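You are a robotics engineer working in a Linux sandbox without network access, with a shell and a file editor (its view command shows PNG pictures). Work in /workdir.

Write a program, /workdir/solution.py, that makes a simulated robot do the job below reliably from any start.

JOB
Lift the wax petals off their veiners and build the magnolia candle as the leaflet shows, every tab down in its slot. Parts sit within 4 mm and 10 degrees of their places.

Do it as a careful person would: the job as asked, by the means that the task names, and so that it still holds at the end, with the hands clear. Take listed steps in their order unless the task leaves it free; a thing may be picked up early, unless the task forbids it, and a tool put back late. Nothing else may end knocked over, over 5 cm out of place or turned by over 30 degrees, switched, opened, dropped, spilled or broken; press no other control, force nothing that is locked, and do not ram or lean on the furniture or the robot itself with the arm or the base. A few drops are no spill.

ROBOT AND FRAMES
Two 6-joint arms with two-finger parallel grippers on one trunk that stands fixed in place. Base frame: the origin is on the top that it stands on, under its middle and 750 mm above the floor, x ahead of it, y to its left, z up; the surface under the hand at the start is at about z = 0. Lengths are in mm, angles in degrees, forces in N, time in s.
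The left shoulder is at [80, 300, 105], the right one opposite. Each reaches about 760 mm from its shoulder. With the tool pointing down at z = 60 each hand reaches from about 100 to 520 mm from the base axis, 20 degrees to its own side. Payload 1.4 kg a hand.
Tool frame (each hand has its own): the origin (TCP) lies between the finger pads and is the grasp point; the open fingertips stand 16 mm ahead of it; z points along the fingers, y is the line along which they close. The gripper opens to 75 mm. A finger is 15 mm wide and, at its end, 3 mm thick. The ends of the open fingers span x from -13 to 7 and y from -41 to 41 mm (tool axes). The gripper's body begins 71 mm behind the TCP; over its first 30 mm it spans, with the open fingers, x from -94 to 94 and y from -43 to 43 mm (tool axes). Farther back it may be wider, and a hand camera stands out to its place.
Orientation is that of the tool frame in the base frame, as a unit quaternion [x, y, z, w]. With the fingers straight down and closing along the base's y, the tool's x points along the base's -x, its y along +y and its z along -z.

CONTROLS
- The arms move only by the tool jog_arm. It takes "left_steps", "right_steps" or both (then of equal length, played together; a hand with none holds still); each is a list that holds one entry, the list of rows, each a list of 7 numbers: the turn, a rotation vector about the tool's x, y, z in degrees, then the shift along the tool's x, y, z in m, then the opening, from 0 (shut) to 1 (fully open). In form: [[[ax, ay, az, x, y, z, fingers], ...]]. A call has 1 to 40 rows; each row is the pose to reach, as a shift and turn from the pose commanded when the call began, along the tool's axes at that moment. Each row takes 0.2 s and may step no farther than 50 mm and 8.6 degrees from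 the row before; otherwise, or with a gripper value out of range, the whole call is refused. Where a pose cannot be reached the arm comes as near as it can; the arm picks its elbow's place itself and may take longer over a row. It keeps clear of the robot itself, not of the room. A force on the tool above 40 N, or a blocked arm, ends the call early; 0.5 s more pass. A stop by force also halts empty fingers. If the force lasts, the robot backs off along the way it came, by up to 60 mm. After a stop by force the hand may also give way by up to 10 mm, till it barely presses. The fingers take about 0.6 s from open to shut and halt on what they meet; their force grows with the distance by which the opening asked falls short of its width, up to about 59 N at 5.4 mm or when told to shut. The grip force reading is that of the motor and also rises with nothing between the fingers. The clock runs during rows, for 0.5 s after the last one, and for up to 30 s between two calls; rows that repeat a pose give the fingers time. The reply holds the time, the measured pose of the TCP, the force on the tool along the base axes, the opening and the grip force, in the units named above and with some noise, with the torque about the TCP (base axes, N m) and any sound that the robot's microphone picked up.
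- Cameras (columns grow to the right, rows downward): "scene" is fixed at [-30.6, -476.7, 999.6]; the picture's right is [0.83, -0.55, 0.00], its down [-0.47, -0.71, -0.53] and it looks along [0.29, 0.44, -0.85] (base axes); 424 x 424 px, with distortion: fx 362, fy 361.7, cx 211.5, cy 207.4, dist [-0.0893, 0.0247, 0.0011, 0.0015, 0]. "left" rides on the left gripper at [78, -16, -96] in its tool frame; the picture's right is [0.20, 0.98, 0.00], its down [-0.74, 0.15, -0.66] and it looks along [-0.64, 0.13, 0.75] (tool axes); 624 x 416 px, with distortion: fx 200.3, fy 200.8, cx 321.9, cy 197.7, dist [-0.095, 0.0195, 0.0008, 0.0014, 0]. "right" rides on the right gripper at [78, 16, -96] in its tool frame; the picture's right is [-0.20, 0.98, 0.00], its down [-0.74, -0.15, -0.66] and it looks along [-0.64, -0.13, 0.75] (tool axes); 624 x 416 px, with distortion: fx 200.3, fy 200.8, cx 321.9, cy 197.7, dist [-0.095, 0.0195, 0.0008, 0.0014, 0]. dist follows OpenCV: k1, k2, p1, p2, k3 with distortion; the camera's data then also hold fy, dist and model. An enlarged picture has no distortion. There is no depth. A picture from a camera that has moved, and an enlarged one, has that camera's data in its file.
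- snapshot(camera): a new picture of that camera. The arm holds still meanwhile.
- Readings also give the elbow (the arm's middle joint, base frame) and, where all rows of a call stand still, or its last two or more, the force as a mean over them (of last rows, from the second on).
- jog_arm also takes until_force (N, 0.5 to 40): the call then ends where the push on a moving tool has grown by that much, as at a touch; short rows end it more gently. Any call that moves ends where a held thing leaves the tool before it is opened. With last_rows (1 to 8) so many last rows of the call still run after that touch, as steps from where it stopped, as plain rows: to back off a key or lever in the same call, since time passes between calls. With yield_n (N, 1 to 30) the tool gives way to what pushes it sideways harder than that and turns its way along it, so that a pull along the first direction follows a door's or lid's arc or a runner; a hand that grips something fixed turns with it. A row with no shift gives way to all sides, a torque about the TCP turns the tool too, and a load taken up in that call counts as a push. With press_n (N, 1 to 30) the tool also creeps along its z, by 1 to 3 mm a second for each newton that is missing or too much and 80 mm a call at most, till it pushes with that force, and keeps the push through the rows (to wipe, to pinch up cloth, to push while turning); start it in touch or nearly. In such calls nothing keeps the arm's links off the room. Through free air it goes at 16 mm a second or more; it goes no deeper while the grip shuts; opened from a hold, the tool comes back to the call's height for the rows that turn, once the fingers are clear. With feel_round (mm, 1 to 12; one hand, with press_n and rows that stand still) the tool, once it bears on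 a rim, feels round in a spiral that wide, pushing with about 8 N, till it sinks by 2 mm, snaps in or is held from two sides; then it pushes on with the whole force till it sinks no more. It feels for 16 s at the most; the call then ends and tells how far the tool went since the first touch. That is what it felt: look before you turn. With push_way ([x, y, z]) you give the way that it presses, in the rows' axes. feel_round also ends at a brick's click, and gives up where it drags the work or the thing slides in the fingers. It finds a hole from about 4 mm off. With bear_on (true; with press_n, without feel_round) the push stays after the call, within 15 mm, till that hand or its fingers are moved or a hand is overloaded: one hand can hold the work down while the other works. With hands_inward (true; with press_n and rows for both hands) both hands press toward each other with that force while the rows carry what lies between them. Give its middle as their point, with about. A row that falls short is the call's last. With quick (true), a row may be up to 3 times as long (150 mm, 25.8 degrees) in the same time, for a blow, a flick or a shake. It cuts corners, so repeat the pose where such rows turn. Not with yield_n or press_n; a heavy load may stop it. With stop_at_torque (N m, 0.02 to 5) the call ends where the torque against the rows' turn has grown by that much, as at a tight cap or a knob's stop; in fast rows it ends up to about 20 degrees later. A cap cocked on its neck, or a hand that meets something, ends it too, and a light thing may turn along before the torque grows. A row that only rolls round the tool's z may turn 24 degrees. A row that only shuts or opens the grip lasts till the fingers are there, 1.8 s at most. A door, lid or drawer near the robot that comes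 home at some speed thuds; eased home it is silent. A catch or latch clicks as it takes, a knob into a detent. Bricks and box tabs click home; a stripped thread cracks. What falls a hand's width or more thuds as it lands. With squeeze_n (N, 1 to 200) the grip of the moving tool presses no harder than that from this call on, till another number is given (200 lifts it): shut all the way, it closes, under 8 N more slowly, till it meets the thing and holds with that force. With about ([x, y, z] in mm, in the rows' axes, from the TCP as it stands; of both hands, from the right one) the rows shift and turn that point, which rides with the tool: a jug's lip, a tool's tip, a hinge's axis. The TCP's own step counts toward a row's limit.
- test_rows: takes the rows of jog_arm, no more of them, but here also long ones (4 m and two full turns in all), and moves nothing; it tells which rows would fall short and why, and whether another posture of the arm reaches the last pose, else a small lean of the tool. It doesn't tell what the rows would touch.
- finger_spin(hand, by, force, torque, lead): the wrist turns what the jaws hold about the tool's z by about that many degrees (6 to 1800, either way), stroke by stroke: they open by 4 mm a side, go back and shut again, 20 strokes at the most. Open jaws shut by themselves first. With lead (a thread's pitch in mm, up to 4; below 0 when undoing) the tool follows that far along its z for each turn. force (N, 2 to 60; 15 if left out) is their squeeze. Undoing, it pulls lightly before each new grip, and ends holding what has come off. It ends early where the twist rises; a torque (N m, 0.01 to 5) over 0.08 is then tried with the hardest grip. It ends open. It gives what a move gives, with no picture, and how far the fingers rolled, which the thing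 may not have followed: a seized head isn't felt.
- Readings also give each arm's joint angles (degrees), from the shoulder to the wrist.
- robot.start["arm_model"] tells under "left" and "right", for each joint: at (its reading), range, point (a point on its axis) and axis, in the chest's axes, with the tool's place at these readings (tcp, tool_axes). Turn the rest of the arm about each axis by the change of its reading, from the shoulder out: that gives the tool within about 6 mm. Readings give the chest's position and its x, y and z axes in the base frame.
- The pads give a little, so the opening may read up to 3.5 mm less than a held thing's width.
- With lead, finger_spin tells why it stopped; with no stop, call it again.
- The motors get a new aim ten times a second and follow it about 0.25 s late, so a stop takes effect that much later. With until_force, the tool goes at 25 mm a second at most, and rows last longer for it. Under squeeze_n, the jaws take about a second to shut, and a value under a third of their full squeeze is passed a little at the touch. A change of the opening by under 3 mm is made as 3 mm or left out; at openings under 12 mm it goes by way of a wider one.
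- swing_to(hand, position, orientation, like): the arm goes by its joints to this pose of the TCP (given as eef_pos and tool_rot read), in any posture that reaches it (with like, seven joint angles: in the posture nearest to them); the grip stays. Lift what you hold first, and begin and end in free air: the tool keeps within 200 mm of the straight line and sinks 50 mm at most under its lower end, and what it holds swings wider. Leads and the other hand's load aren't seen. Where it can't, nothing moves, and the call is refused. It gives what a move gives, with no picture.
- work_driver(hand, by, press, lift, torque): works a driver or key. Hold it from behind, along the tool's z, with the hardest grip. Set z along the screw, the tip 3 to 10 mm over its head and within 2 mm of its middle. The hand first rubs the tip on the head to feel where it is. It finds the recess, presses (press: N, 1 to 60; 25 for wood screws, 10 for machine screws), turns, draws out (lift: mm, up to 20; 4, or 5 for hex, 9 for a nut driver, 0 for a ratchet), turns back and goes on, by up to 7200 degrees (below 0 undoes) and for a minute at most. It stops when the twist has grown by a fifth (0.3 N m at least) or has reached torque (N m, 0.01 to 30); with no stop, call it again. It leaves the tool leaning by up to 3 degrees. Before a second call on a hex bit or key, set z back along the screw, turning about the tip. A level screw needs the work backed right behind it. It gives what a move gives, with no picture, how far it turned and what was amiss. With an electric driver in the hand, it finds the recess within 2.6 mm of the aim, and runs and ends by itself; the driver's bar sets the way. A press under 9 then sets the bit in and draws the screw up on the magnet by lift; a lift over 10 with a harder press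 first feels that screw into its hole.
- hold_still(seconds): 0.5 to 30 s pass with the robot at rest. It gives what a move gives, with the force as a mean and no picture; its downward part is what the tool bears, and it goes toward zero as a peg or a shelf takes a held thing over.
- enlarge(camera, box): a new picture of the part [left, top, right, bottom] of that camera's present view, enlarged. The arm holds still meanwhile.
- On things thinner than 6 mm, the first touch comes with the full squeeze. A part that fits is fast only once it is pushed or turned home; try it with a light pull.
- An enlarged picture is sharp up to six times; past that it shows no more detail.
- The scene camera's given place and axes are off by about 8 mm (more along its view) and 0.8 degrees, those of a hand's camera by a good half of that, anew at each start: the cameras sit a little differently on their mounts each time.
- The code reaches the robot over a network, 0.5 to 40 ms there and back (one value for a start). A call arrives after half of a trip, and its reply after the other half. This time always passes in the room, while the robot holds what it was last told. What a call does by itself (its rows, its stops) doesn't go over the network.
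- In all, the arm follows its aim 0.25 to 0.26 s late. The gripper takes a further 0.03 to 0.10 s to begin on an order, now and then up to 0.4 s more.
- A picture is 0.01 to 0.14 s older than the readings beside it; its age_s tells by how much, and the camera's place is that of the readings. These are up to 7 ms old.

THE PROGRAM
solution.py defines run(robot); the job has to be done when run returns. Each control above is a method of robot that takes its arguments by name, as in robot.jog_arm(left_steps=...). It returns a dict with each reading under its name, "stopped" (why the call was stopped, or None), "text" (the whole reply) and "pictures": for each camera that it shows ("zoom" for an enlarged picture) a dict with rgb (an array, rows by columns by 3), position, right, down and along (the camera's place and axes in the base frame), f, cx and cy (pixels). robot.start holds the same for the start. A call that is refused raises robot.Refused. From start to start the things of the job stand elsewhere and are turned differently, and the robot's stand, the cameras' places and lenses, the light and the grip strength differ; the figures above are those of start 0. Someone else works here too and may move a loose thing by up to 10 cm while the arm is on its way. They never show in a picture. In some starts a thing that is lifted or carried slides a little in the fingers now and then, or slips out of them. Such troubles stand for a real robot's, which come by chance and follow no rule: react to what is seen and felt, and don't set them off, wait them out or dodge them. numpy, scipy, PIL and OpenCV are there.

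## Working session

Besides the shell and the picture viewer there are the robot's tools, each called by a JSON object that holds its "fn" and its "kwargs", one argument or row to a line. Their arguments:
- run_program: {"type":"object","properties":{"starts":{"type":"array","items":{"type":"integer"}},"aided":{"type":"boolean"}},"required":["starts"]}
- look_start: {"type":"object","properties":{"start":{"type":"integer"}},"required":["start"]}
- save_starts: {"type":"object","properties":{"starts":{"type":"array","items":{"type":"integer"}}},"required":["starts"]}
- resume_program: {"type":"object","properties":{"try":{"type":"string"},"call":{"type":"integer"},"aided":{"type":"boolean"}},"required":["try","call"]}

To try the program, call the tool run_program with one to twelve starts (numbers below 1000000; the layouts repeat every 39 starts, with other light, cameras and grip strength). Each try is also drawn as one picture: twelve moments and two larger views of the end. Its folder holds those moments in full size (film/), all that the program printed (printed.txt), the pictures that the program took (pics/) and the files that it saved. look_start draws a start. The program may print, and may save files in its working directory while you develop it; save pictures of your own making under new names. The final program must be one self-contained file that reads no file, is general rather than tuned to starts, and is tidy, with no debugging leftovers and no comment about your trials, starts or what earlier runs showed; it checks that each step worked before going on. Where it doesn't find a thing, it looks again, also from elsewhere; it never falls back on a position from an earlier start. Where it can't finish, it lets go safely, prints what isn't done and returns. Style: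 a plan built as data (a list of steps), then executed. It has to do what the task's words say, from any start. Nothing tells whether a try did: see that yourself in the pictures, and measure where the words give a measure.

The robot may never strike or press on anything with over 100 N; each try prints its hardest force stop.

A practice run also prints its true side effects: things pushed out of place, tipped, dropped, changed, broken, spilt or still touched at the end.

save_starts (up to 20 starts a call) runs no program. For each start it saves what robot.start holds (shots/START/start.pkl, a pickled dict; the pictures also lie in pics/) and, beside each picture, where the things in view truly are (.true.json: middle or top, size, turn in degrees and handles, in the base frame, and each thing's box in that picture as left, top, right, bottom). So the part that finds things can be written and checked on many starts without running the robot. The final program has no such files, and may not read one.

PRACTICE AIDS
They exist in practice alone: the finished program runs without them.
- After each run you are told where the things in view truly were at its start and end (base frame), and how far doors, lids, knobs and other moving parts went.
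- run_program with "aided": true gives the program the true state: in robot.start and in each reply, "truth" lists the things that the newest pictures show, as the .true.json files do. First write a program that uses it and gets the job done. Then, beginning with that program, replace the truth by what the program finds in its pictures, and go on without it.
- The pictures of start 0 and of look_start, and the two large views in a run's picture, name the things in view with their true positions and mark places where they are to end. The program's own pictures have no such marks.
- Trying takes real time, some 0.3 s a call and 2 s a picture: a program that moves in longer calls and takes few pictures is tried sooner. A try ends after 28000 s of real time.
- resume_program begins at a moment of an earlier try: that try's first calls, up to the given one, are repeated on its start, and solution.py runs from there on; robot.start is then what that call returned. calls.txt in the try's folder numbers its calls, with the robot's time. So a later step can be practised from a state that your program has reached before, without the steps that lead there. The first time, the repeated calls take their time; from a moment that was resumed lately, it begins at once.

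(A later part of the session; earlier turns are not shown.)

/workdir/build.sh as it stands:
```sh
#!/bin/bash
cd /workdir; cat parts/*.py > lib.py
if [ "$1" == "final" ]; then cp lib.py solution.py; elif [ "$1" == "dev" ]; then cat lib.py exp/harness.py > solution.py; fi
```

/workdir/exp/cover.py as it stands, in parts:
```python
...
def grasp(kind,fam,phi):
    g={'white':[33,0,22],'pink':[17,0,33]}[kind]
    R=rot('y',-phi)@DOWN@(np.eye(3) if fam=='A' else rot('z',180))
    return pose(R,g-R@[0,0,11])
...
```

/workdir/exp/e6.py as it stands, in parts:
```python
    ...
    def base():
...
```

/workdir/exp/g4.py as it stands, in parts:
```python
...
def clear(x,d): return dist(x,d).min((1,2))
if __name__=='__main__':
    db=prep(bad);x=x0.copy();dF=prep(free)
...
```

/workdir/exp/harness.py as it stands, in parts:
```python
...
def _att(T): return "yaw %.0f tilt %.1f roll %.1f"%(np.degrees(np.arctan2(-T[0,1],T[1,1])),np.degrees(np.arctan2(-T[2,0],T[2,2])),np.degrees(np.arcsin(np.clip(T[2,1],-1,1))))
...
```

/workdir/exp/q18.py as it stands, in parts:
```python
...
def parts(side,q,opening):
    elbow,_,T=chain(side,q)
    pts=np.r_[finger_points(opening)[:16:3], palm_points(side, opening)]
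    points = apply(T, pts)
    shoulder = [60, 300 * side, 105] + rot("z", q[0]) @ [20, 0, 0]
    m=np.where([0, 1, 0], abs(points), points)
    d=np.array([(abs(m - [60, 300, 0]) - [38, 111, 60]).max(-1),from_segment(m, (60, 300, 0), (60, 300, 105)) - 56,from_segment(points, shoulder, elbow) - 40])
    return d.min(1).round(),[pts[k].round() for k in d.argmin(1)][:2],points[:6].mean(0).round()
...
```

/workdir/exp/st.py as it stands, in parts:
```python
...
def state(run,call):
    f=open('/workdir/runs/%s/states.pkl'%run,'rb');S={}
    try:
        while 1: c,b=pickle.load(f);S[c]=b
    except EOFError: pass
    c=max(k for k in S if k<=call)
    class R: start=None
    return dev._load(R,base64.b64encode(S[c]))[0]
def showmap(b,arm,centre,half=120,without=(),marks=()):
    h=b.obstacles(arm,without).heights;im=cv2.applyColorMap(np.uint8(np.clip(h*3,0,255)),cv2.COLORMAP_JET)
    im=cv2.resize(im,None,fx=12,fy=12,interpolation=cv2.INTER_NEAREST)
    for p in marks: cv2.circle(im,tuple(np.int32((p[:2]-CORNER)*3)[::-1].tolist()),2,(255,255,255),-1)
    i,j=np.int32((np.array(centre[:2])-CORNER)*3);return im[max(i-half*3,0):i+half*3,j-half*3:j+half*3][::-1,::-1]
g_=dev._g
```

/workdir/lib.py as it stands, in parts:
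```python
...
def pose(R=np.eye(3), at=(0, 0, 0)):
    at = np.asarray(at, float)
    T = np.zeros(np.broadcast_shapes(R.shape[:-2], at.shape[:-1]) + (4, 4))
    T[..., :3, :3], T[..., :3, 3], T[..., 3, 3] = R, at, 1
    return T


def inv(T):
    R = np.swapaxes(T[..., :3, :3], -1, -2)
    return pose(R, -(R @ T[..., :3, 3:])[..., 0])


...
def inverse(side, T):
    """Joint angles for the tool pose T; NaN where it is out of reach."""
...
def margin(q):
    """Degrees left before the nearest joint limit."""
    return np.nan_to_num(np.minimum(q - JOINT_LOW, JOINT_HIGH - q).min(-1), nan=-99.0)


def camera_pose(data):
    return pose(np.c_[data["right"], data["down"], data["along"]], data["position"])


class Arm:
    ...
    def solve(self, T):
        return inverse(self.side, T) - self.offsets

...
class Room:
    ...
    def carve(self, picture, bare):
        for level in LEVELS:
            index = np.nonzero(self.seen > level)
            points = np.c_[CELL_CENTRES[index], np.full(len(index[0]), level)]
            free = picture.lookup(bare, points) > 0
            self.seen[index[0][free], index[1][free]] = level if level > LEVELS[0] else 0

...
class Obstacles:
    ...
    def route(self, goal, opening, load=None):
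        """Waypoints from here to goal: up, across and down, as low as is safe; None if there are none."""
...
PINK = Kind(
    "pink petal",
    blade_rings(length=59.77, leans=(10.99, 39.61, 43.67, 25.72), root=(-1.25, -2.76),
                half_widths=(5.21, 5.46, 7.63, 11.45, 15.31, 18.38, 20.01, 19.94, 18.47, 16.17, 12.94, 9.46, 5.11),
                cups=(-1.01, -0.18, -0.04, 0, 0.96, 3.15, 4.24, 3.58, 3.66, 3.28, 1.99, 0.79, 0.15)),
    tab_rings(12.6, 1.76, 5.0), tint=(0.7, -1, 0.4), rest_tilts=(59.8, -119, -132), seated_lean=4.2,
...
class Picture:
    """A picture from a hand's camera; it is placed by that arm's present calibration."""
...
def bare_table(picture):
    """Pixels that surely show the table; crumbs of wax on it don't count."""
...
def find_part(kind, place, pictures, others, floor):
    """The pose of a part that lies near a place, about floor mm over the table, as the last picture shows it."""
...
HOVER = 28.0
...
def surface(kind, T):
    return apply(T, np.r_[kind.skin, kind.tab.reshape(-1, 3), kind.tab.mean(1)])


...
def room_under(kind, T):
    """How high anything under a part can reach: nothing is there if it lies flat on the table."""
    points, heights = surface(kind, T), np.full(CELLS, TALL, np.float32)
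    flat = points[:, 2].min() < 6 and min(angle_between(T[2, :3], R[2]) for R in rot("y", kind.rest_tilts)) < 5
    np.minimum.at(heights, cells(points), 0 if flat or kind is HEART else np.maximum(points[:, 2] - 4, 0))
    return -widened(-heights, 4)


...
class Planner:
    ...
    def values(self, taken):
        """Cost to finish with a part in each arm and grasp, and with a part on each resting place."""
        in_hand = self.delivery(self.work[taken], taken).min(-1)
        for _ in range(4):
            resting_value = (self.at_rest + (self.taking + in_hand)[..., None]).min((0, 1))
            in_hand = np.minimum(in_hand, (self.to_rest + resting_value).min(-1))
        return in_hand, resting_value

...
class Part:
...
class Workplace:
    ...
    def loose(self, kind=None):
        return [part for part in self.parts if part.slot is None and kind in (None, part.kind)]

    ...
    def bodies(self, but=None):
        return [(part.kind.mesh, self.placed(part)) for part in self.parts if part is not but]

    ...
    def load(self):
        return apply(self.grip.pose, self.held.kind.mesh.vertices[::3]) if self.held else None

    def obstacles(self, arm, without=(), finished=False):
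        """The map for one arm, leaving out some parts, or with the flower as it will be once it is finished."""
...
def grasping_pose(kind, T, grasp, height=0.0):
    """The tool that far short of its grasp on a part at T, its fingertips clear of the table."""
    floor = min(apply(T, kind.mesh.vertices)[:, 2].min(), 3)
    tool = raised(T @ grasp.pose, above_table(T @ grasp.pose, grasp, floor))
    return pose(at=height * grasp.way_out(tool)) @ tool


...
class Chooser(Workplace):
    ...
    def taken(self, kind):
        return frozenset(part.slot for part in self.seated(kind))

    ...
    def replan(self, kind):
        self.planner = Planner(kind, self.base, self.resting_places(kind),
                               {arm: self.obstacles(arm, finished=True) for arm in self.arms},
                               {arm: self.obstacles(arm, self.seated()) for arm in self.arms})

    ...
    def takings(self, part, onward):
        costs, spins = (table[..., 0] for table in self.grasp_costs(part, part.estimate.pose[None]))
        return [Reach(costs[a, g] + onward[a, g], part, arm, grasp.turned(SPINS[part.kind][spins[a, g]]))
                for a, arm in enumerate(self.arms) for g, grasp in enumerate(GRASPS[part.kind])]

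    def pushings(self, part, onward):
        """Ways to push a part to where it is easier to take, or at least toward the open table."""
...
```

```bash
cd /workdir; cat exp/st.py; cat exp/q16.py; cat exp/harness.py; cat resume.sh
```

```text
import sys,pickle,base64,os;sys.path.insert(0,'/workdir')
os.system('cd /workdir; cat parts/*.py exp/harness.py > /tmp/dev.py');sys.path.insert(0,'/tmp')
import dev
from dev import *
dev.log=lambda *a:None
def state(run,call):
    f=open('/workdir/runs/%s/states.pkl'%run,'rb');S={}
    try:
        while 1: c,b=pickle.load(f);S[c]=b
    except EOFError: pass
    c=max(k for k in S if k<=call)
    class R: start=None
    return dev._load(R,base64.b64encode(S[c]))[0]
def showmap(b,arm,centre,half=120,without=(),marks=()):
    h=b.obstacles(arm,without).heights;im=cv2.applyColorMap(np.uint8(np.clip(h*3,0,255)),cv2.COLORMAP_JET)
    im=cv2.resize(im,None,fx=12,fy=12,interpolation=cv2.INTER_NEAREST)
    for p in marks: cv2.circle(im,tuple(np.int32((p[:2]-CORNER)*3)[::-1].tolist()),2,(255,255,255),-1)
    i,j=np.int32((np.array(centre[:2])-CORNER)*3);return im[max(i-half*3,0):i+half*3,j-half*3:j+half*3][::-1,::-1]
g_=dev._g
from st import *
import time
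P=builtins.print
run,call,kn=sys.argv[1],int(sys.argv[2]),sys.argv[3];near=np.array(list(map(float,sys.argv[4:6])))
b=state(run,call);K={'w':WHITE,'p':PINK,'h':HEART}[kn]
part=min(b.loose(K),key=lambda p:norm(p.estimate.pose[:2,3]-near));P(part.estimate.pose[:3,3].round(),dev._att(part.estimate.pose))
t=time.time();b.replan(K);P("replan %.1f"%(time.time()-t))
onward=b.planner.taking+np.minimum(b.planner.values(b.taken(K))[0],400)
R=[r for r in b.takings(part,onward)+b.pushings(part,onward) if r.cost<np.inf]
for r in sorted(R,key=lambda r:r.cost)[:int(os.environ.get('N',10))]:
    T=[grasping_pose(K,part.estimate.pose,r.grasp,h) for h in (HOVER,0)]
    q=r.arm.solve(np.array(T));route=b.obstacles(r.arm).route(q[0],r.grasp.opening)
    P(r.arm.name,"%.1f"%r.cost,"w",r.grasp.width,r.grasp.opening,g_(r.grasp.pose)[:20],r.stroke if r.stroke is None else r.stroke.round(),q[1].round(),"route",route is not None)
cv2.imwrite('/workdir/v/m.png',showmap(b,b.arms[0],part.middle,120,[part],surface(K,part.estimate.pose)[::3]))


# ================================================================ practice harness
import time, pickle, traceback, builtins
np.set_printoptions(precision=2, suppress=True, linewidth=200)
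LIMIT=1700
RESUME=None
class _S: f=None; calls=0; t=0; n=0; last=None; b=None; depth=0; truth=None; pics=0; shots=[]; keep=[]
def log(*a):
    if _S.f is None: _S.f=open("log.txt","w")
    _S.f.write("[%d %.0fs] "%(_S.calls,_S.t)+" "*_S.depth+" ".join("%.2f"%x if isinstance(x,(float,np.floating)) else str(x) for x in a)+"\n");_S.f.flush()
import sys as _sys
def print(*a):
    log("PRINT",*a); builtins.print(*a)
    if _sys.exc_info()[0] not in (None,Setback): log(traceback.format_exc());builtins.print(traceback.format_exc()[-500:])
_KNOWN=[]
def _watch(truth):
    for t in truth:
        if "petal" in t["name"] or "heart" in t["name"] or "centre" not in t: continue
        c=np.array(t["centre"],float);same=[k for k in _KNOWN if k["name"]==t["name"] and norm(k["c"]-c)<40]
        if not same: _KNOWN.append(dict(name=t["name"],c=c,yaw=t["yaw"],c0=c,yaw0=t["yaw"]));continue
        k=min(same,key=lambda k:norm(k["c"]-c));w=lambda a:(a+180)%360-180
        if norm(k["c"]-c)>2.5 or abs(w(k["yaw"]-t["yaw"]))>2.5:
            log("MOVED",t["name"],k["c"],"->",c,"total",norm(c-k["c0"]),"mm",w(t["yaw"]-k["yaw0"]),"deg");k["c"],k["yaw"]=c,t["yaw"]
class _Robot:
    def __init__(s,r): s.r=r;s.start=r.start;s.Refused=r.Refused
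    def __getattr__(s,name):
        def call(**k):
            _S.calls+=1
            if _S.calls>LIMIT: raise RuntimeError('call limit')
            r=getattr(s.r,name)(**k);_S.pics+=name in("snapshot","enlarge")
            if "time_s" in r: _S.t=r["time_s"];_S.last=r
            if r.get("truth"): _S.truth=r["truth"];_watch(r["truth"])
            if r.get("stopped"): log("STOPPED",name,r["stopped"])
            for line in r.get("text","").split("\n"):
                if any(w in line for w in("sound","thud","click","crack","short by","heard")): log("TEXT",line[:200])
            return r
        return call
def _att(T): return "yaw %.0f tilt %.1f roll %.1f"%(np.degrees(np.arctan2(-T[0,1],T[1,1])),np.degrees(np.arctan2(-T[2,0],T[2,2])),np.degrees(np.arcsin(np.clip(T[2,1],-1,1))))
def _g(G): return "%s phi %.0f side %.0f at %s"%("B" if G[0,0]>0 else "A",np.degrees(np.arctan2(G[0,2],-G[2,2])),np.degrees(np.arcsin(G[1,2])),apply(G,[0,0,FINGER_TIP]))
def _truth(kind,T):
    ts=[t for t in _S.truth or [] if kind.name in t["name"]]
    if not ts: return ""
    t=min(ts,key=lambda t:norm(np.array(t["centre"])-T[:3,3]));return "true %s yaw %s tilt %s"%(t["centre"],t["yaw"],t["tilt"])
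def _wrap(cls,name,before=None,after=None):
    f=getattr(cls,name)
    def g(s,*a,**k):
        if before: log(name,*before(s,*a,**k))
        _S.depth+=1
        try: r=f(s,*a,**k)
        finally: _S.depth-=1
        if after: log(name,"->",*after(s,r,*a,**k))
        return r
    setattr(cls,name,g)
_track=track
def track(picture,body,prior,cover,*a,**k):
    fit=_track(picture,body,prior,cover,*a,**k)
    if getattr(picture,"fits",None) is None: picture.call=_S.calls;picture.fits={};_flush();_S.shots.append(picture)
    key=body[0][0]
    if key not in picture.fits or fit.score>picture.fits[key][0].score or key in(WHITE.crown,PINK.crown): picture.fits[key]=(fit,body,cover,prior)
    return fit
def _flush():
    if _S.f is None: return _S.shots.clear()
    for p in _S.shots:
        rec=dict(q=p.q,offsets=p.arm.offsets,mount=p.arm.mount,way=p.way,command=p.command,arm=p.arm.name,camera=p.camera,tool=p.arm.tool(p.q),width=p.width,focal=p.focal,centre=p.centre,balance=p.arm.balance,jpg=cv2.imencode(".jpg",p.rgb[:,:,::-1],[1,97,cv2.IMWRITE_JPEG_SAMPLING_FACTOR,cv2.IMWRITE_JPEG_SAMPLING_FACTOR_444])[1],call=p.call,fits=[])
        for fit,body,cover,prior in p.fits.values():
            names=[("base" if m is BASE else next((k.name+(" crown" if m is k.crown else "") for k in SLOTS if m in(k.mesh,k.crown)),"fingers"),P) for m,P in body]
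            rec["fits"].append(dict(body=names,pose=fit.pose,score=fit.score,prior=(prior.pose,prior.cov),uv=np.float32(p.project(apply(fit.pose,visible_outline(p,body,fit.pose,cover)[0])))))
        with open("shots.pkl","ab") as f: pickle.dump(rec,f)
    _S.shots.clear()
def _force(s): return np.array(_S.last[s.arm.name+"_wrist_force"])
_wrap(Builder,"sight_base",after=lambda s,r,e:(s.arm.name,r,s.arm.q.round(),s.base[:2,3] if r else "",heading(s.base) if r else "",s.arm.offsets))
_wrap(Builder,"scan",before=lambda s,t,*a,**k:(t,))
_wrap(Builder,"identify",after=lambda s,r,k,p:(p,)+((s.parts[-1].kind.name,s.parts[-1].estimate.score,s.parts[-1].estimate.pose[:3,3],_att(s.parts[-1].estimate.pose)) if r else ("no",)))
_wrap(Builder,"inspect",after=lambda s,r,p,**k:(s.arm.name,p.kind.name,p in s.parts,p.estimate.score,p.estimate.pose[:3,3],_att(p.estimate.pose),"low",apply(p.estimate.pose,p.kind.mesh.vertices)[:,2].min(),_truth(p.kind,p.estimate.pose)))
_wrap(Builder,"choose",after=lambda s,r,k,ps:(k.name,r.part.slot,r.part.estimate.pose[:3,3],r.arm.name,_g(r.grasp.pose),"" if r.grasp.for_slots else "TAB" if r.stroke is None else "PUSH %s"%r.stroke,"cost %.1f left %.1f"%(s.rating(r),s.planner.to_finish[s.taken(k)])))
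_wrap(Builder,"refind_base",before=lambda s:(s.base[:2,3],heading(s.base)),after=lambda s,r:(s.base[:2,3],heading(s.base)))
_wrap(Builder,"measure",after=lambda s,r,p,*a:(p.estimate.score,p.estimate.pose[:3,3],_att(p.estimate.pose),"low",apply(p.estimate.pose,p.kind.mesh.vertices)[:,2].min()))
_wrap(Builder,"close_on",before=lambda s,p,g,T:(s.arm.q.round(),_g(inv(T)@s.arm.tool()),"F",_force(s)))
_wrap(Builder,"see_held",after=lambda s,r,*a:(s.grip.score,"w",s.arm.width,_g(inv(s.grip.pose)),*((lambda T:("foot",apply(T,s.held.kind.foot),_att(T)))(inv(_S.flower.pose@SLOTS[s.held.kind][_S.slot])@s.arm.tool()@s.grip.pose) if _S.slot is not None else ()),"F",_force(s)))
def _fl(s,r,*a): _S.flower=s.flower;return (s.flower.score,to_twist(inv(s.base)@s.flower.pose)*np.r_[[57.3]*3,1,1,1])
_wrap(Builder,"see_flower",after=_fl)
def _ins(s,slot,seat): _S.slot=slot;return (slot,s.held.kind.name,s.arm.name,_g(inv(s.grip.pose)))
_wrap(Builder,"enter",after=lambda s,r,o:(r,o))
_wrap(Builder,"review",before=lambda s,ps:(len(ps),))
_S.slot=None
_wrap(Builder,"insert",before=_ins)
def _fe(s,k): _S.slot=None;_save(s);return (k.name,"cpu %.0f pics %d"%(time.process_time(),_S.pics))
_wrap(Builder,"take_stock",before=_fe)
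_wrap(Builder,"set_down",before=lambda s,goal,g:(goal[:3,3],_att(goal)))
_sw=seating_error
def seating_error(k,s,T):
    e=_sw(k,s,T)
    if e[1]>1e-6: _S.err[k,s]=np.array(e)
    return e
_S.err={}
_wrap(Builder,"check_seated",after=lambda s,r,ps:[x for p in ps for x in(p.kind.name[:5],p.slot,p.estimate.score,_S.err.get((p.kind,p.slot)),"BAD" if p in r else "ok",_truth(p.kind,s.placed(p)) if len(ps)==1 else "|")])
_ea=Builder.edge_away
def _edge(s):
    q=s.arm.q;_ea(s)
    if s.arm.q is not q: log("EDGE",s.arm.tool()[:3,3]-s.arm.tool(q)[:3,3])
Builder.edge_away=_edge
_wrap(Builder,"back_off",before=lambda s:(s.arm.width,))
_wrap(Arm,"settle",after=lambda s,r,f,g,*a,**k:(s.miss(f,g),))
_S.way={}
_rd=Arm.read
def _read(s,r):
    q=getattr(s,"q",None);_rd(s,r)
    if q is not None:
        w=_S.way.setdefault(s.name,np.zeros(6));w[:]=np.clip(w+s.q-q,-.5,.5)
Arm.read=_read
_pi=Picture.__init__
def _pinit(s,arm,data):
    _pi(s,arm,data)
    s.way=_S.way.get(arm.name,np.zeros(6)).copy();s.command=arm.command
Picture.__init__=_pinit
import io,copy,zlib,base64
_IDS={id(k):("kind",i) for i,k in enumerate(SLOTS)};_IDS.update({id(g):("grasp",i,j) for i,k in enumerate(SLOTS) for j,g in enumerate(GRASPS[k])})
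def _plain(x):
    if id(x) in _IDS: return ("ID",_IDS[id(x)])
    if isinstance(x,Arm): return ("ARM",x.name)
    if isinstance(x,(Part,Estimate,Grasp)): return ("OBJ",type(x).__name__,{k:_plain(v) for k,v in vars(x).items()})
    if isinstance(x,(list,tuple)): return ("SEQ",type(x).__name__,[_plain(v) for v in x])
    return ("RAW",x)
def _save(b):
    st=dict(call=_S.calls,step=_S.step,arms=[{k:v for k,v in vars(a).items() if k not in("robot","lens")} for a in b.arms],lens=[dict(a.lens,rgb=None) for a in b.arms],seen=b.room.seen,parking=[b.parking[a] for a in b.arms],rest={k:_plain(getattr(b,k)) for k in("arm","base","parts","blanks","searches","inspections","failures","grasp")})
    with open("states.pkl","ab") as f: pickle.dump((_S.calls,zlib.compress(pickle.dumps(st))),f)
def _load(robot,blob):
    st=pickle.loads(zlib.decompress(base64.b64decode(blob)));b=Builder.__new__(Builder);b.arms=[]
    for d,l in zip(st["arms"],st["lens"]):
        a=Arm.__new__(Arm);vars(a).update(d);a.robot=robot;a.in_step=True;a.too_close=False;a.lens=dict(l,rgb=np.zeros((416,624,3),np.uint8));b.arms.append(a)
    def real(x):
        if x[0]=="ID": k=list(SLOTS)[x[1][1]];return k if x[1][0]=="kind" else GRASPS[k][min(x[1][2],len(GRASPS[k])-1)]
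        if x[0]=="ARM": return next(a for a in b.arms if a.name==x[1])
        if x[0]=="OBJ": c=globals()[x[1]];o=c.__new__(c);vars(o).update({k:real(v) for k,v in x[2].items()});return o
        if x[0]=="SEQ": return getattr(builtins,x[1])(real(v) for v in x[2])
        return x[1]
    ini=Arm.__init__;arms=b.arms;Arm.__init__=lambda s,*a:None;Builder.__init__(b,robot);Arm.__init__=ini;b.arms=arms
    vars(b).update({k:real(v) for k,v in st["rest"].items()});b.failures=[f for f in b.failures if not isinstance(f[2],Grasp)];b.room.seen=st["seen"];b.parking=dict(zip(b.arms,st["parking"]));_S.calls=st["call"]
    return b,st["step"]
_co=carry_out
def carry_out(b,step):
    _S.step=step.name;return _co(b,step)
def _resumed(robot):
    global Builder,LIMIT
    def off(e):
        b=_load(robot,e[0])[0];q=[a.q for a in b.arms]
        for a in b.arms: a.read(robot.start)
        return sum(abs(a.q-p).sum() for a,p in zip(b.arms,q))
    blob,LIMIT=min(RESUME,key=off)
    b,name=_load(robot,blob);del PLAN[:[s.name for s in PLAN].index(name)];b.arm.read(robot.hold_still(seconds=.5));_S.b=b;hook(b);cls=Builder
    class Builder(cls):
        def __new__(c,*a): return b
    _run(robot)
def hook(b): pass
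_run=run
def run(robot):
    try: (_resumed if RESUME else _run)(_Robot(robot))
    except Exception: log(traceback.format_exc());builtins.print(traceback.format_exc()[-600:])
    _flush();log("END cpu %.0f pics %d"%(time.process_time(),_S.pics))
#!/bin/bash
# resume.sh RUN:call[:calls to run] ... [hook.py]: dev build that goes on from the states saved at these calls
cd /workdir; ./build.sh dev
python3 - "$@" <<'P'
import sys,pickle,base64
R=[];hook=''
for a in sys.argv[1:]:
    if a.endswith('.py'): hook=open(a).read();continue
    run,call,*n=a.split(':');f=open('/workdir/runs/%s/states.pkl'%run,'rb');S={}
    try:
        while 1: c,b=pickle.load(f);S[c]=b
    except EOFError: pass
    c=max(k for k in S if k<=int(call));print(run,list(S),'resume at call',c);R.append((base64.b64encode(S[c]).decode(),c+int(n[0]) if n else 1200))
open('/workdir/solution.py','a').write('\nRESUME=%r\n'%R+hook)
P
```

View /workdir/v/s.png

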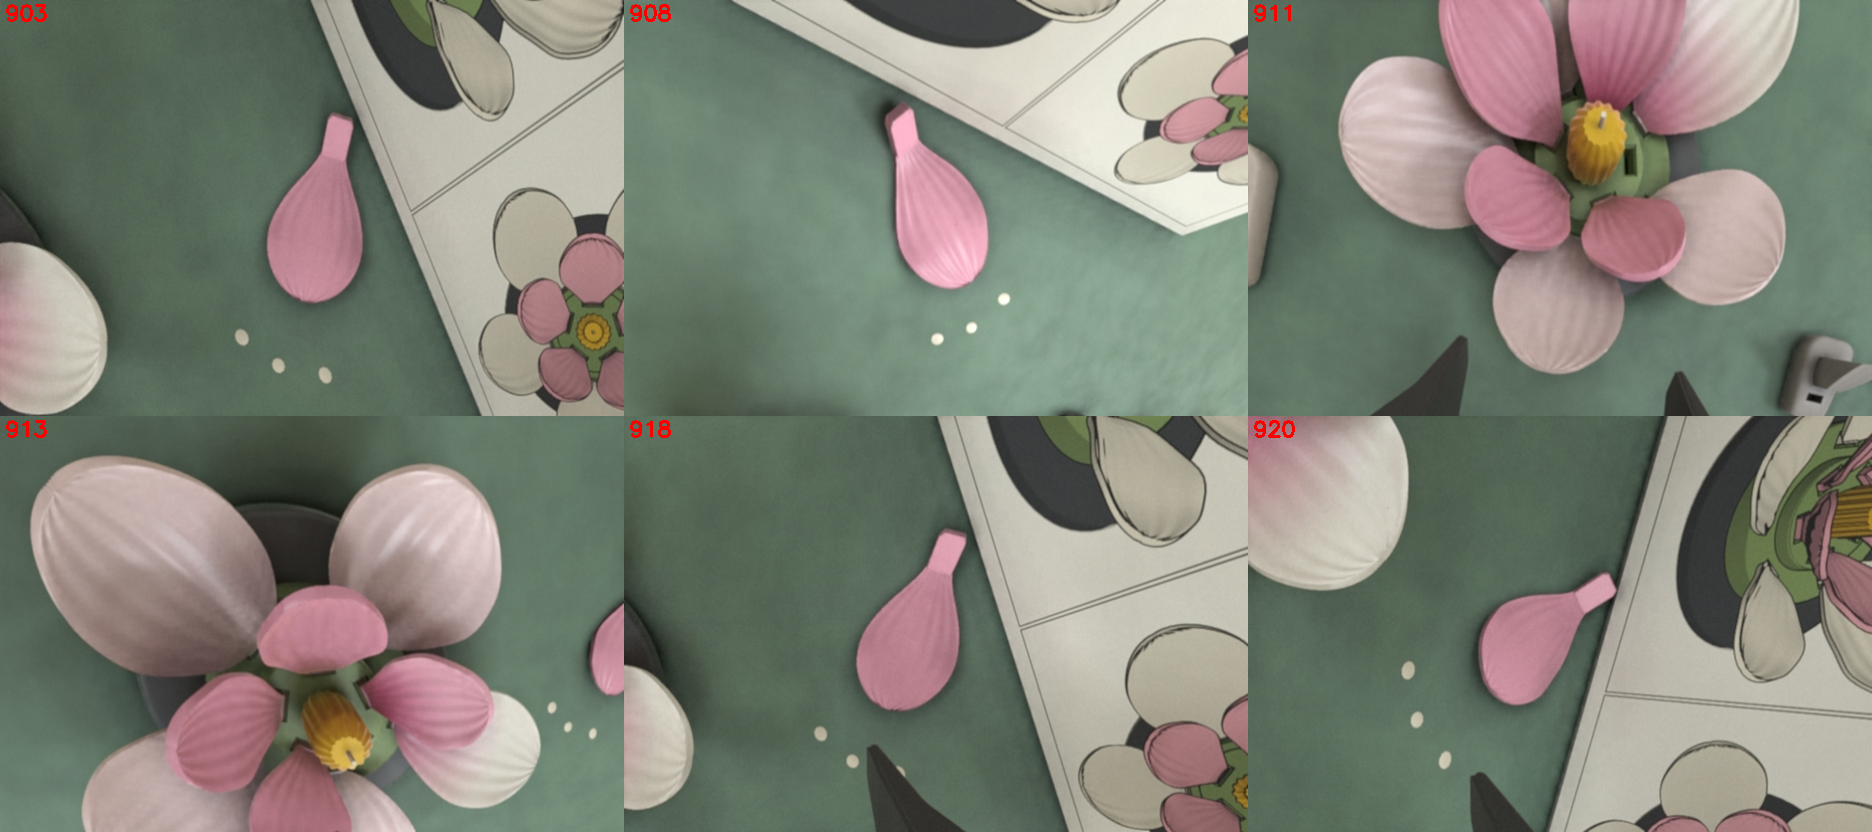

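```bash
cd /workdir; ls runs/067_start37/film; grep -n "take_stock" runs/068_start37/log.txt | tail -5; cat runs/067_start37/pics/918_zoom.json; cat parts/f_finding.py | sed -n 1,130p
```

```text
00_0s.png
01_46s.png
02_102s.png
03_154s.png
04_225s.png
05_389s.png
06_557s.png
07_856s.png
08_1000s.png
09_1169s.png
10_1450s.png
11_1609s.png
522:[758 1264s] take_stock pink petal cpu 203 pics 267
554:[797 1328s] take_stock pink petal cpu 213 pics 280
563:[810 1354s] take_stock pink petal cpu 222 pics 282
573:[833 1400s] take_stock pink petal cpu 231 pics 287
587:[858 1459s] take_stock pink petal cpu 241 pics 294
{"position": [486.2, -195.3, 223.9], "right": [0.8694, -0.3988, -0.2918], "down": [-0.2874, -0.8884, 0.3579], "along": [-0.402, -0.2273, -0.887], "f": 470.6, "cx": 105.4, "cy": 413.1, "age_s": 0.036}

# ---------------------------------------------------------------- finding things

TABLE_COLOUR = np.array([0.85, 1, 0.85], np.float32)
BASE_BODY = [(BASE, np.eye(4))]
BASE_MIDDLE = np.array([0, 0, 30.0])


def white_balance(picture):
    """Gains that give the green table its usual colour in this camera."""
    colours = picture.rgb.reshape(-1, 3) + np.float32(1)
    ratios = colours / colours[:, 1:2]
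    green = (abs(ratios[:, 0] * ratios[:, 2] - 0.7) < 0.15) & (colours[:, 1] > 50)      # in warm light as in cold
    return TABLE_COLOUR / np.median(ratios[green], 0) if green.mean() > 0.03 else picture.arm.balance


def chroma(picture, blur=0.7):
    """Log ratios of red and blue to green, zero on the table, and the brightness of green."""
    colours = cv2.GaussianBlur(picture.rgb * picture.arm.balance, (0, 0), blur)
    red, green, blue = np.moveaxis(np.log(colours / TABLE_COLOUR + 2), -1, 0)
    least_red = np.where(picture.rgb[..., 0] > 250, np.float32(0.25), -9)       # red saturates first, on white wax
    return np.maximum(red - green, least_red), blue - green, colours[..., 1]


def pixels_per_mm(picture, point):
    return picture.focal[0] / max(apply(inv(picture.camera), point)[2], 20)


def wide_view(arm):
    picture = Picture(arm, arm.robot.snapshot(camera=arm.name)["pictures"][arm.name])
    arm.balance = white_balance(picture)
    return picture


def close_view(arm, points, border):
    """An enlarged picture of these points and of border mm round them."""
    lens, points = Picture(arm, arm.lens), np.reshape(points, (-1, 3))
    uv = np.clip(lens.project(points), 0, lens.size)
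    half = np.ptp(uv, axis=0) / 2 + border * pixels_per_mm(lens, points.mean(0))
    half = np.clip((half / lens.size).max(), 0.085, 0.5) * lens.size
    corner = np.clip((uv.min(0) + uv.max(0)) / 2 - half, 0, lens.size - 2 * half)
    reply = arm.robot.enlarge(camera=arm.name, box=[int(v) for v in np.r_[corner, corner + 2 * half]])
    return Picture(arm, reply["pictures"]["zoom"])


def bare_table(picture):
    """Pixels that surely show the table; crumbs of wax on it don't count."""
    red, blue, green = chroma(picture, 1.2)
    bare = cv2.medianBlur(np.uint8((np.hypot(red, blue) < 0.1) & (green > 25) & (cover_of(picture) > 1000)), 5)
    crumb, doubt = (cv2.getStructuringElement(cv2.MORPH_ELLIPSE, (2 * round(mm * picture.focal[0]) + 1,) * 2)
                    for mm in (3.5 / picture.camera[2, 3], 0.007))
    return cv2.erode(cv2.morphologyEx(bare, cv2.MORPH_CLOSE, crumb), doubt)


def match(picture, image, poses, probes, reach, step):
    """Slides each pose over the table to where its probes, (pixels, weights), score best in the image."""
    steps = np.arange(-reach, reach + 0.1, step)
    shifts, middle = grid(steps, steps, [0]), poses[:, :3, 3].mean(0)
    slide = (picture.project(middle + shifts) - picture.project(middle))[:, None]
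    image = cv2.GaussianBlur(image.astype(np.float32), (0, 0), 0.6 * step * pixels_per_mm(picture, middle))
    scores = np.array([sample(image, uv + slide) @ weights for uv, weights in probes])
    return pose(at=shifts[scores.argmax(1)]) @ poses, scores.max(1)


def lime_spots(picture):
    """Places on the table where a patch of the base's colour and size shows, the likeliest first."""
    red, blue, green = chroma(picture)
    lime = cv2.morphologyEx(np.uint8((blue < -0.13) & (red < 0.12) & (green > 35)), cv2.MORPH_CLOSE, np.ones((5, 5)))
    spots = []
    for contour in cv2.findContours(lime, cv2.RETR_EXTERNAL, cv2.CHAIN_APPROX_NONE)[0]:
        if len(contour) > 30:
            rim = picture.at_height(cv2.convexHull(contour), 25)
            (x, y), radius = cv2.minEnclosingCircle(np.float32(rim[:, :2]))
            area = cv2.contourArea(np.float32(rim[:, :2]))
            if 30 < radius < 62 and area > 1800 and 100 < x < 650 and abs(y) < 550:
                spots.append((abs(radius - 43) / 10 - area / (np.pi * radius ** 2) * 3, x, y))
    return [np.array([x, y, BASE_MIDDLE[2]]) for _, x, y in sorted(spots)]


def find_base(picture, spot):
    """The base's pose, as an arm that may not be calibrated yet sees it near the given spot."""
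    ring = lambda radius, height, first: rot("z", np.arange(first, 360, 72))[:, :, 0] * radius + height * UP
    dark = np.concatenate([ring(32, 27, 36), ring(18, 35, 0), ring(0, 35, 0), ring(52, 14, 0), ring(52, 14, 36)])
    bright = np.concatenate([ring(32, 28, 0), ring(32, 28, 14), ring(32, 28, 58), ring(20, 36, 36), ring(11, 36, 0)])
    lime = (picture.rgb * picture.arm.balance) @ np.float32([0, 1, -1])
    lime = np.clip(lime / np.percentile(lime, 98), 0.3, 0.8)
    yaw, nearer = grid(np.arange(-36, 36, 6), np.arange(-0.12, 0.13, 0.06)).T
    poses = pose(rot("z", yaw), spot - BASE_MIDDLE + nearer[:, None] * (picture.camera[:3, 3] - spot))
    weights = np.r_[-np.ones(len(dark)), np.ones(len(bright))]
    probes = [(uv, weights) for uv in picture.project(apply(poses, np.r_[dark, bright]))]
    poses, scores = match(picture, lime, poses, probes, 40, 2.5)
    cover = cover_of(picture)
    fits = [track(picture, BASE_BODY, guess(poses[k], 5, 15, BASE_MIDDLE), cover, (3, 2.5, 2, 1.5, 1, 0.6, 0.6))
            for k in np.argsort(-scores)[:3]]
    return max(fits, key=lambda fit: fit.score)


def find_fingers(picture):
    """Where the fingers really are in a picture of them."""
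    body, cover = [(finger_mesh(picture.width, FINGER[:7]), np.eye(4))], picture.depths([])
    return track(picture, body, guess(picture.arm.tool(picture.q), 0.5, 3), cover, (5, 4, 3, 2, 1.2, 0.6, 0.6))


class Sighting:
    """A fit of the base or of the fingers, kept as the camera saw it."""

    def __init__(self, picture, fit, of_base):
        self.picture, self.seen, self.of_base = picture, inv(picture.camera) @ fit.pose, of_base
        cov = fit.loosened(0.25, 0.8).cov if of_base else fit.loosened(0.5, 0.1).cov
        self.whitening = np.linalg.cholesky(np.linalg.inv(cov)).T

    def error(self, base):
        picture = self.picture
        error = inv(picture.camera @ self.seen) @ (base if self.of_base else picture.arm.tool(picture.q))
        fifths = np.round(heading(error) / 72)
        error = self.whitening @ to_twist(error @ pose(rot("z", -72 * fifths)))
        return error / (1 + error @ error / 40) ** 0.25


def calibrate(arms, sightings, base):
    """Fits the joints' offsets and the cameras' mounts to the sightings; returns the base's pose."""
    sizes = np.tile(np.r_[np.full(6, 2.0), np.radians([0.5] * 3), 3, 3, 8], len(arms))

    def placed(x):
        for arm, values in zip(arms, (x[3:] * sizes).reshape(-1, 12)):
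            arm.offsets, arm.mount_error = values[:6], values[6:]
        return pose(rot("z", x[2]), [x[0], x[1], 0])

    def residuals(x):
```

```bash
cd /workdir; sed -n 1,75p parts/e_vision.py; sed -n 130,235p parts/f_finding.py
```

```text
# ---------------------------------------------------------------- vision

@dataclass
class Estimate:
    """A pose, the covariance of a twist in its own frame, and the share of its outline that was found."""
    pose: np.ndarray
    cov: np.ndarray
    score: float = 0.0

    def loosened(self, degrees, mm, about=(0, 0, 0)):
        """The same, less sure by turns and shifts along the base axes about a point of the body."""
        carry = adjoint(pose(self.pose[:3, :3].T, about))
        return Estimate(self.pose, self.cov + carry @ spread(degrees, mm) @ carry.T, self.score)


def guess(T, degrees, mm, about=(0, 0, 0)):
    return Estimate(T, np.zeros((6, 6))).loosened(degrees, mm, about)


def sample(image, uv, interpolation=cv2.INTER_LINEAR):
    flat = uv.reshape(-1, 2).astype(np.float32)
    padded = np.resize(flat, (len(flat) // 1000 + 1, 1000, 2))
    values = cv2.remap(image, padded, None, interpolation)
    return values.reshape((-1,) + image.shape[2:])[:len(flat)].reshape(uv.shape[:-1] + image.shape[2:])


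class Picture:
    """A picture from a hand's camera; it is placed by that arm's present calibration."""

    def __init__(self, arm, data):
        self.arm, self.q, self.width, self.rgb = arm, arm.q, arm.width, data.get("rgb")
        self.focal = np.array([data["f"], data.get("fy", data["f"])])
        self.centre = np.array([data["cx"], data["cy"]])
        self.distortion = np.array(data.get("dist", np.zeros(5)), float)
        self.size = np.array(self.rgb.shape[1::-1])

    @property
    def camera(self):
        return self.arm.tool(self.q) @ self.arm.mount

    def pixels(self, local):
        """Where points in the camera's frame show in the picture."""
        flat = local[..., :2] / np.maximum(local[..., 2:], 1.0)
        if self.distortion.any():
            r2 = np.minimum((flat ** 2).sum(-1, keepdims=True), 6)
            flat = flat * (1 + self.distortion[0] * r2 + self.distortion[1] * r2 ** 2)
        return flat * self.focal + self.centre

    def project(self, points):
        return self.pixels(apply(inv(self.camera), points))

    def inside(self, uv, border=0):
        return ((uv >= border) & (uv <= self.size - 1 - border)).all(-1)

    def lookup(self, image, points):
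        return sample(image, self.project(points), cv2.INTER_NEAREST)

    def at_height(self, uv, height):
        """The points at a given height that show at these pixels."""
        flat = ((np.reshape(uv, (-1, 1, 2)) - self.centre) / self.focal)
        flat = cv2.undistortPoints(flat, np.eye(3), self.distortion)[:, 0]
        camera = self.camera
        rays = np.c_[flat, np.ones(len(flat))] @ camera[:3, :3].T
        return camera[:3, 3] + rays * (height - camera[2, 3]) / np.minimum(rays[:, 2:], -1e-3)

    def hand(self):
        return finger_mesh(self.width), self.arm.tool(self.q)

    def depths(self, bodies, behind=None):
        """Distance to the nearest of the (mesh, pose) pairs at each pixel."""
        image, corners, view = np.full(self.size[::-1], 1e4, np.float32), [np.zeros((0, 3, 3))], inv(self.camera)
        for mesh, T in bodies:
            corners.append(apply(view @ T, mesh.vertices)[mesh.faces[mesh.facing(inv(view @ T)[:3, 3])]])
    def residuals(x):
        T = placed(x)
        return np.concatenate([x[3:]] + [sighting.error(T) for sighting in sightings])

    present = np.concatenate([np.r_[arm.offsets, arm.mount_error] for arm in arms]) / sizes
    return placed(least_squares(residuals, np.r_[base[:2, 3], heading(base), present], ftol=1e-4, max_nfev=25).x)


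def colour_masks(picture):
    """Pixels of each kind's colour. A white petal may blush at its root and fade to cream at its tip."""
    red, blue, green = chroma(picture)
    lit = green > 55
    pink = lit & (red > 0.41) & (blue > 0.17)
    return {WHITE: (green > 85) & (red + blue > 0.36) & (blue > 0.07) & ~pink, PINK: pink,
            HEART: lit & (red > 0.22) & (blue < -0.42)}


def likeness(picture, kind):
    """How well each pixel suits the kind, from 0 to 1."""
    red, blue, green = chroma(picture)
    if kind is HEART:
        return np.clip((red - blue - 0.55) / 0.3, 0, 1)
    if kind is PINK:
        return np.clip((red + blue - 0.3) / 0.3, 0, 1)
    pale = np.clip((red - 0.05) / 0.1, 0, 1) * np.clip((blue + 0.08) / 0.06, 0, 1) * np.clip((green - 65) / 30, 0, 1)
    rosy, bright = (red + blue - 0.33) / 0.04, (green / np.median(green) - 1.55) / 0.35
    return pale * (0.6 + 0.4 * np.clip(np.maximum(rosy, bright), 0, 1))


def colour_spots(picture):
    """(kind, place on the table) of every patch that may be a part."""
    spots = []
    for kind, mask in colour_masks(picture).items():
        room = cv2.distanceTransform(cv2.morphologyEx(np.uint8(mask), cv2.MORPH_CLOSE, np.ones((3, 3))), cv2.DIST_L2, 3)
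        for _ in range(25):
            _, radius, _, uv = cv2.minMaxLoc(room)
            if radius < 1.9:
                break
            place = picture.at_height(uv, kind.usual_height)[0]
            scale = pixels_per_mm(picture, place)
            cv2.circle(room, uv, int(max(radius * 1.5, 30 * scale)), 0, -1)
            if 4 < radius / scale < 45 and -60 < place[0] < 720 and abs(place[1]) < 800:
                spots.append((kind, place))
    return spots


def resting(kind, R, middle):
    """Poses with the given orientations that touch the table, their middles over the given place."""
    at = middle - R @ kind.middle
    at[..., 2] = -(kind.mesh.vertices @ R[..., 2, :, None]).min((-1, -2))
    return pose(R, at)


def come_to_rest(kind, T):
    """The pose into which a part at T falls once nothing props it."""
    R = (rot("z", np.arange(0, 360, 3))[:, None] @ rot("y", kind.rest_tilts)).reshape(-1, 3, 3)
    return resting(kind, R[(R * T[:3, :3]).sum((1, 2)).argmax()], apply(T, kind.middle))


def refit(kind, start, pictures, covers, reaches):
    """Carries an estimate through the pictures in turn, allowing for the arm's error between them."""
    scores = []
    for picture, cover in zip(pictures, covers):
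        prior = start.loosened(0.4, 1.2, kind.middle) if scores else start
        start = track(picture, kind.whole, prior, cover, reaches)
        scores.append(start.score)
    return Estimate(start.pose, start.cov, np.mean(scores))


def rough_poses(kind, attitudes, place, picture, floor):
    """Poses near a place in these attitudes, one for every turn, and how well each suits the picture's colours."""
    eye = picture.camera[:3, 3]
    R = np.concatenate([rot("z", np.arange(0, 360, 15 if tilt or kind is not HEART else 360)) @ rot("x", roll)
                        @ rot("y", tilt) for tilt, roll in attitudes])
    poses, probes = raised(resting(kind, R, place), floor), []
    poses[:, :2, 3] += np.outer((apply(poses, kind.middle)[:, 2] - place[2]) / (eye[2] - place[2]), eye[:2] - place[:2])
    for T in poses:
        points, ways, _ = kind.mesh.outline(apply(inv(T), eye))
        uv, normals, depth = outline_in_picture(picture, inv(picture.camera) @ T, points[::3], ways[::3])
        normals *= 2.2 * picture.focal[0] / depth[:, None]
        probes.append((np.r_[uv - normals, uv + normals], np.repeat([1, -0.8], len(uv)) / (len(uv) + 20)))
    return match(picture, likeness(picture, kind), poses, probes, 27, 3)


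def find_part(kind, place, pictures, others, floor):
    """The pose of a part that lies near a place, about floor mm over the table, as the last picture shows it."""
    covers, colour = [cover_of(picture, others) for picture in pictures], likeness(pictures[-1], kind)
    usual, overturned = ([(tilt, 0) for tilt in tilts] for tilts in (kind.rest_tilts[:1], kind.rest_tilts[1:]))
    best = Estimate(np.eye(4), np.eye(6))
    # Attitudes, how far off they may be in degrees and mm, how many to try, and the fit that makes them needless.
    for attitudes, degrees, mm, tries, enough in ((usual, 1.5, 2.5, 3, 1), (overturned, 4, 3, 3, 1),
                                                  (kind.other_attitudes, 12, 6, 12, 0.8)):
        if best.score > enough:
            break
        poses, scores = rough_poses(kind, attitudes, place, pictures[0], floor)
        to_beat = best.score + 0.02 * (attitudes is not usual)
        for _ in range(tries):
            T = poses[scores.argmax()]
            start = guess(T, [degrees + floor / 3] * 2 + [12], [8, 8, mm + floor / 3], kind.middle)
            fit = refit(kind, start, pictures, covers, (5, 4, 3, 2, 1.2, 0.7, 0.7))
            fit.score *= np.clip(pictures[-1].lookup(colour, apply(fit.pose, kind.inner)).mean() / 0.5, 0, 1)
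            best = fit if fit.score > max(best.score, to_beat) else best
            scores[np.trace(poses[:, :3, :3] @ T[:3, :3].T, axis1=1, axis2=2) > 2.75] = -9
            if best.score > 0.8 or scores.max() < 0:
                break
    return best
```

View /workdir/runs/067_start37/film/11_1609s.png

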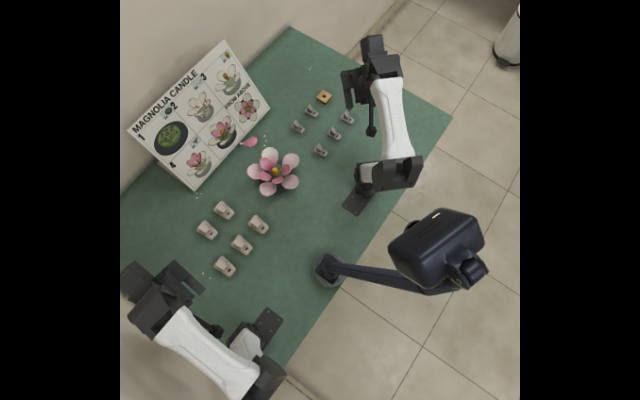

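```bash
cd /workdir/exp; cat > q17.py <<'E'
from st import *
import json,glob,time
P=builtins.print
def pic(b,run,n):
    f=glob.glob('/workdir/runs/%s/pics/%03d_*.png'%(run,n))[0];d=json.load(open(f[:-3]+'json'));d['rgb']=cv2.imread(f)[:,:,::-1].copy()
    C=camera_pose(d);best=None
    for arm in b.arms:
        q=inverse(arm.side,C@inv(arm.nominal_mount))
        if margin(q)>-3: 
            if best is None or abs(q[0])<abs(best[1][0]): best=arm,q
    arm,q=best;arm.q=q;arm.width=75.0
    return Picture(arm,d)
def scene37():
    b=state('068_start37',858)
    for a in b.arms: a.q=b.parking[a]
    part=b.loose(PINK)[0];b.parts.remove(part)
    pics=[pic(b,'067_start37',n) for n in (903,908,918,920)]
    for p in pics: b.room.carve(p,bare_table(p))
    fit=find_part(PINK,np.array([490,-205,8.]),pics[2:],b.bodies(),0)
    part=Part(PINK,fit,inspected=True);b.parts.append(part)
    b.room.seen=np.minimum(b.room.seen,room_under(PINK,fit.pose))
    for a in b.arms: a.q=b.parking[a]
    return b,part,pics
if __name__=="__main__":
    b,part,pics=scene37();K=PINK
    P([ (p.arm.name,p.q.round()) for p in pics]);P(part.estimate.score,part.estimate.pose[:3,3],part.middle,dev._att(part.estimate.pose),b.base[:3,3],b.taken(K),PINK.rest_tilts)
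    t=time.time();b.replan(K);P("replan %.1f"%(time.time()-t))
    onward=b.planner.taking+np.minimum(b.planner.values(b.taken(K))[0],400)
    R=[r for r in b.takings(part,onward)+b.pushings(part,onward) if r.cost<np.inf]
    P(len(R))
    for r in sorted(R,key=lambda r:r.cost)[:int(os.environ.get('N',10))]:
        T=[grasping_pose(K,part.estimate.pose,r.grasp,h) for h in (HOVER,0)]
        q=r.arm.solve(np.array(T));route=b.obstacles(r.arm).route(q[0],r.grasp.opening)
        P(r.arm.name,"%.1f"%r.cost,"w",r.grasp.width,r.grasp.opening,g_(r.grasp.pose)[:20],r.stroke if r.stroke is None else r.stroke.round(),q[1].round(),"route",route is not None)
    cv2.imwrite('/workdir/v/m.png',showmap(b,b.arms[0],part.middle,150,[part],surface(K,part.estimate.pose)[::3]))
E
N=25 python3 q17.py
```

```text
[('right', array([-10.,  21.,  73.,  81.,  17.,  95.])), ('left', array([-51.,  46.,  47.,  59., -12., 113.])), ('right', array([ -4.,  28.,  80.,  81.,  24., 100.])), ('right', array([-16.,  18.,  91.,  75.,  28.,  47.]))]
0.7595199348228238 [ 530.82 -166.91    3.01] [ 514.22 -187.13    7.04] yaw 50 tilt -118.2 roll 0.7 [ 348.22 -139.63    0.  ] frozenset({0, 2, 3, 4}) (59.8, -119, -132)
replan 8.2
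0
```

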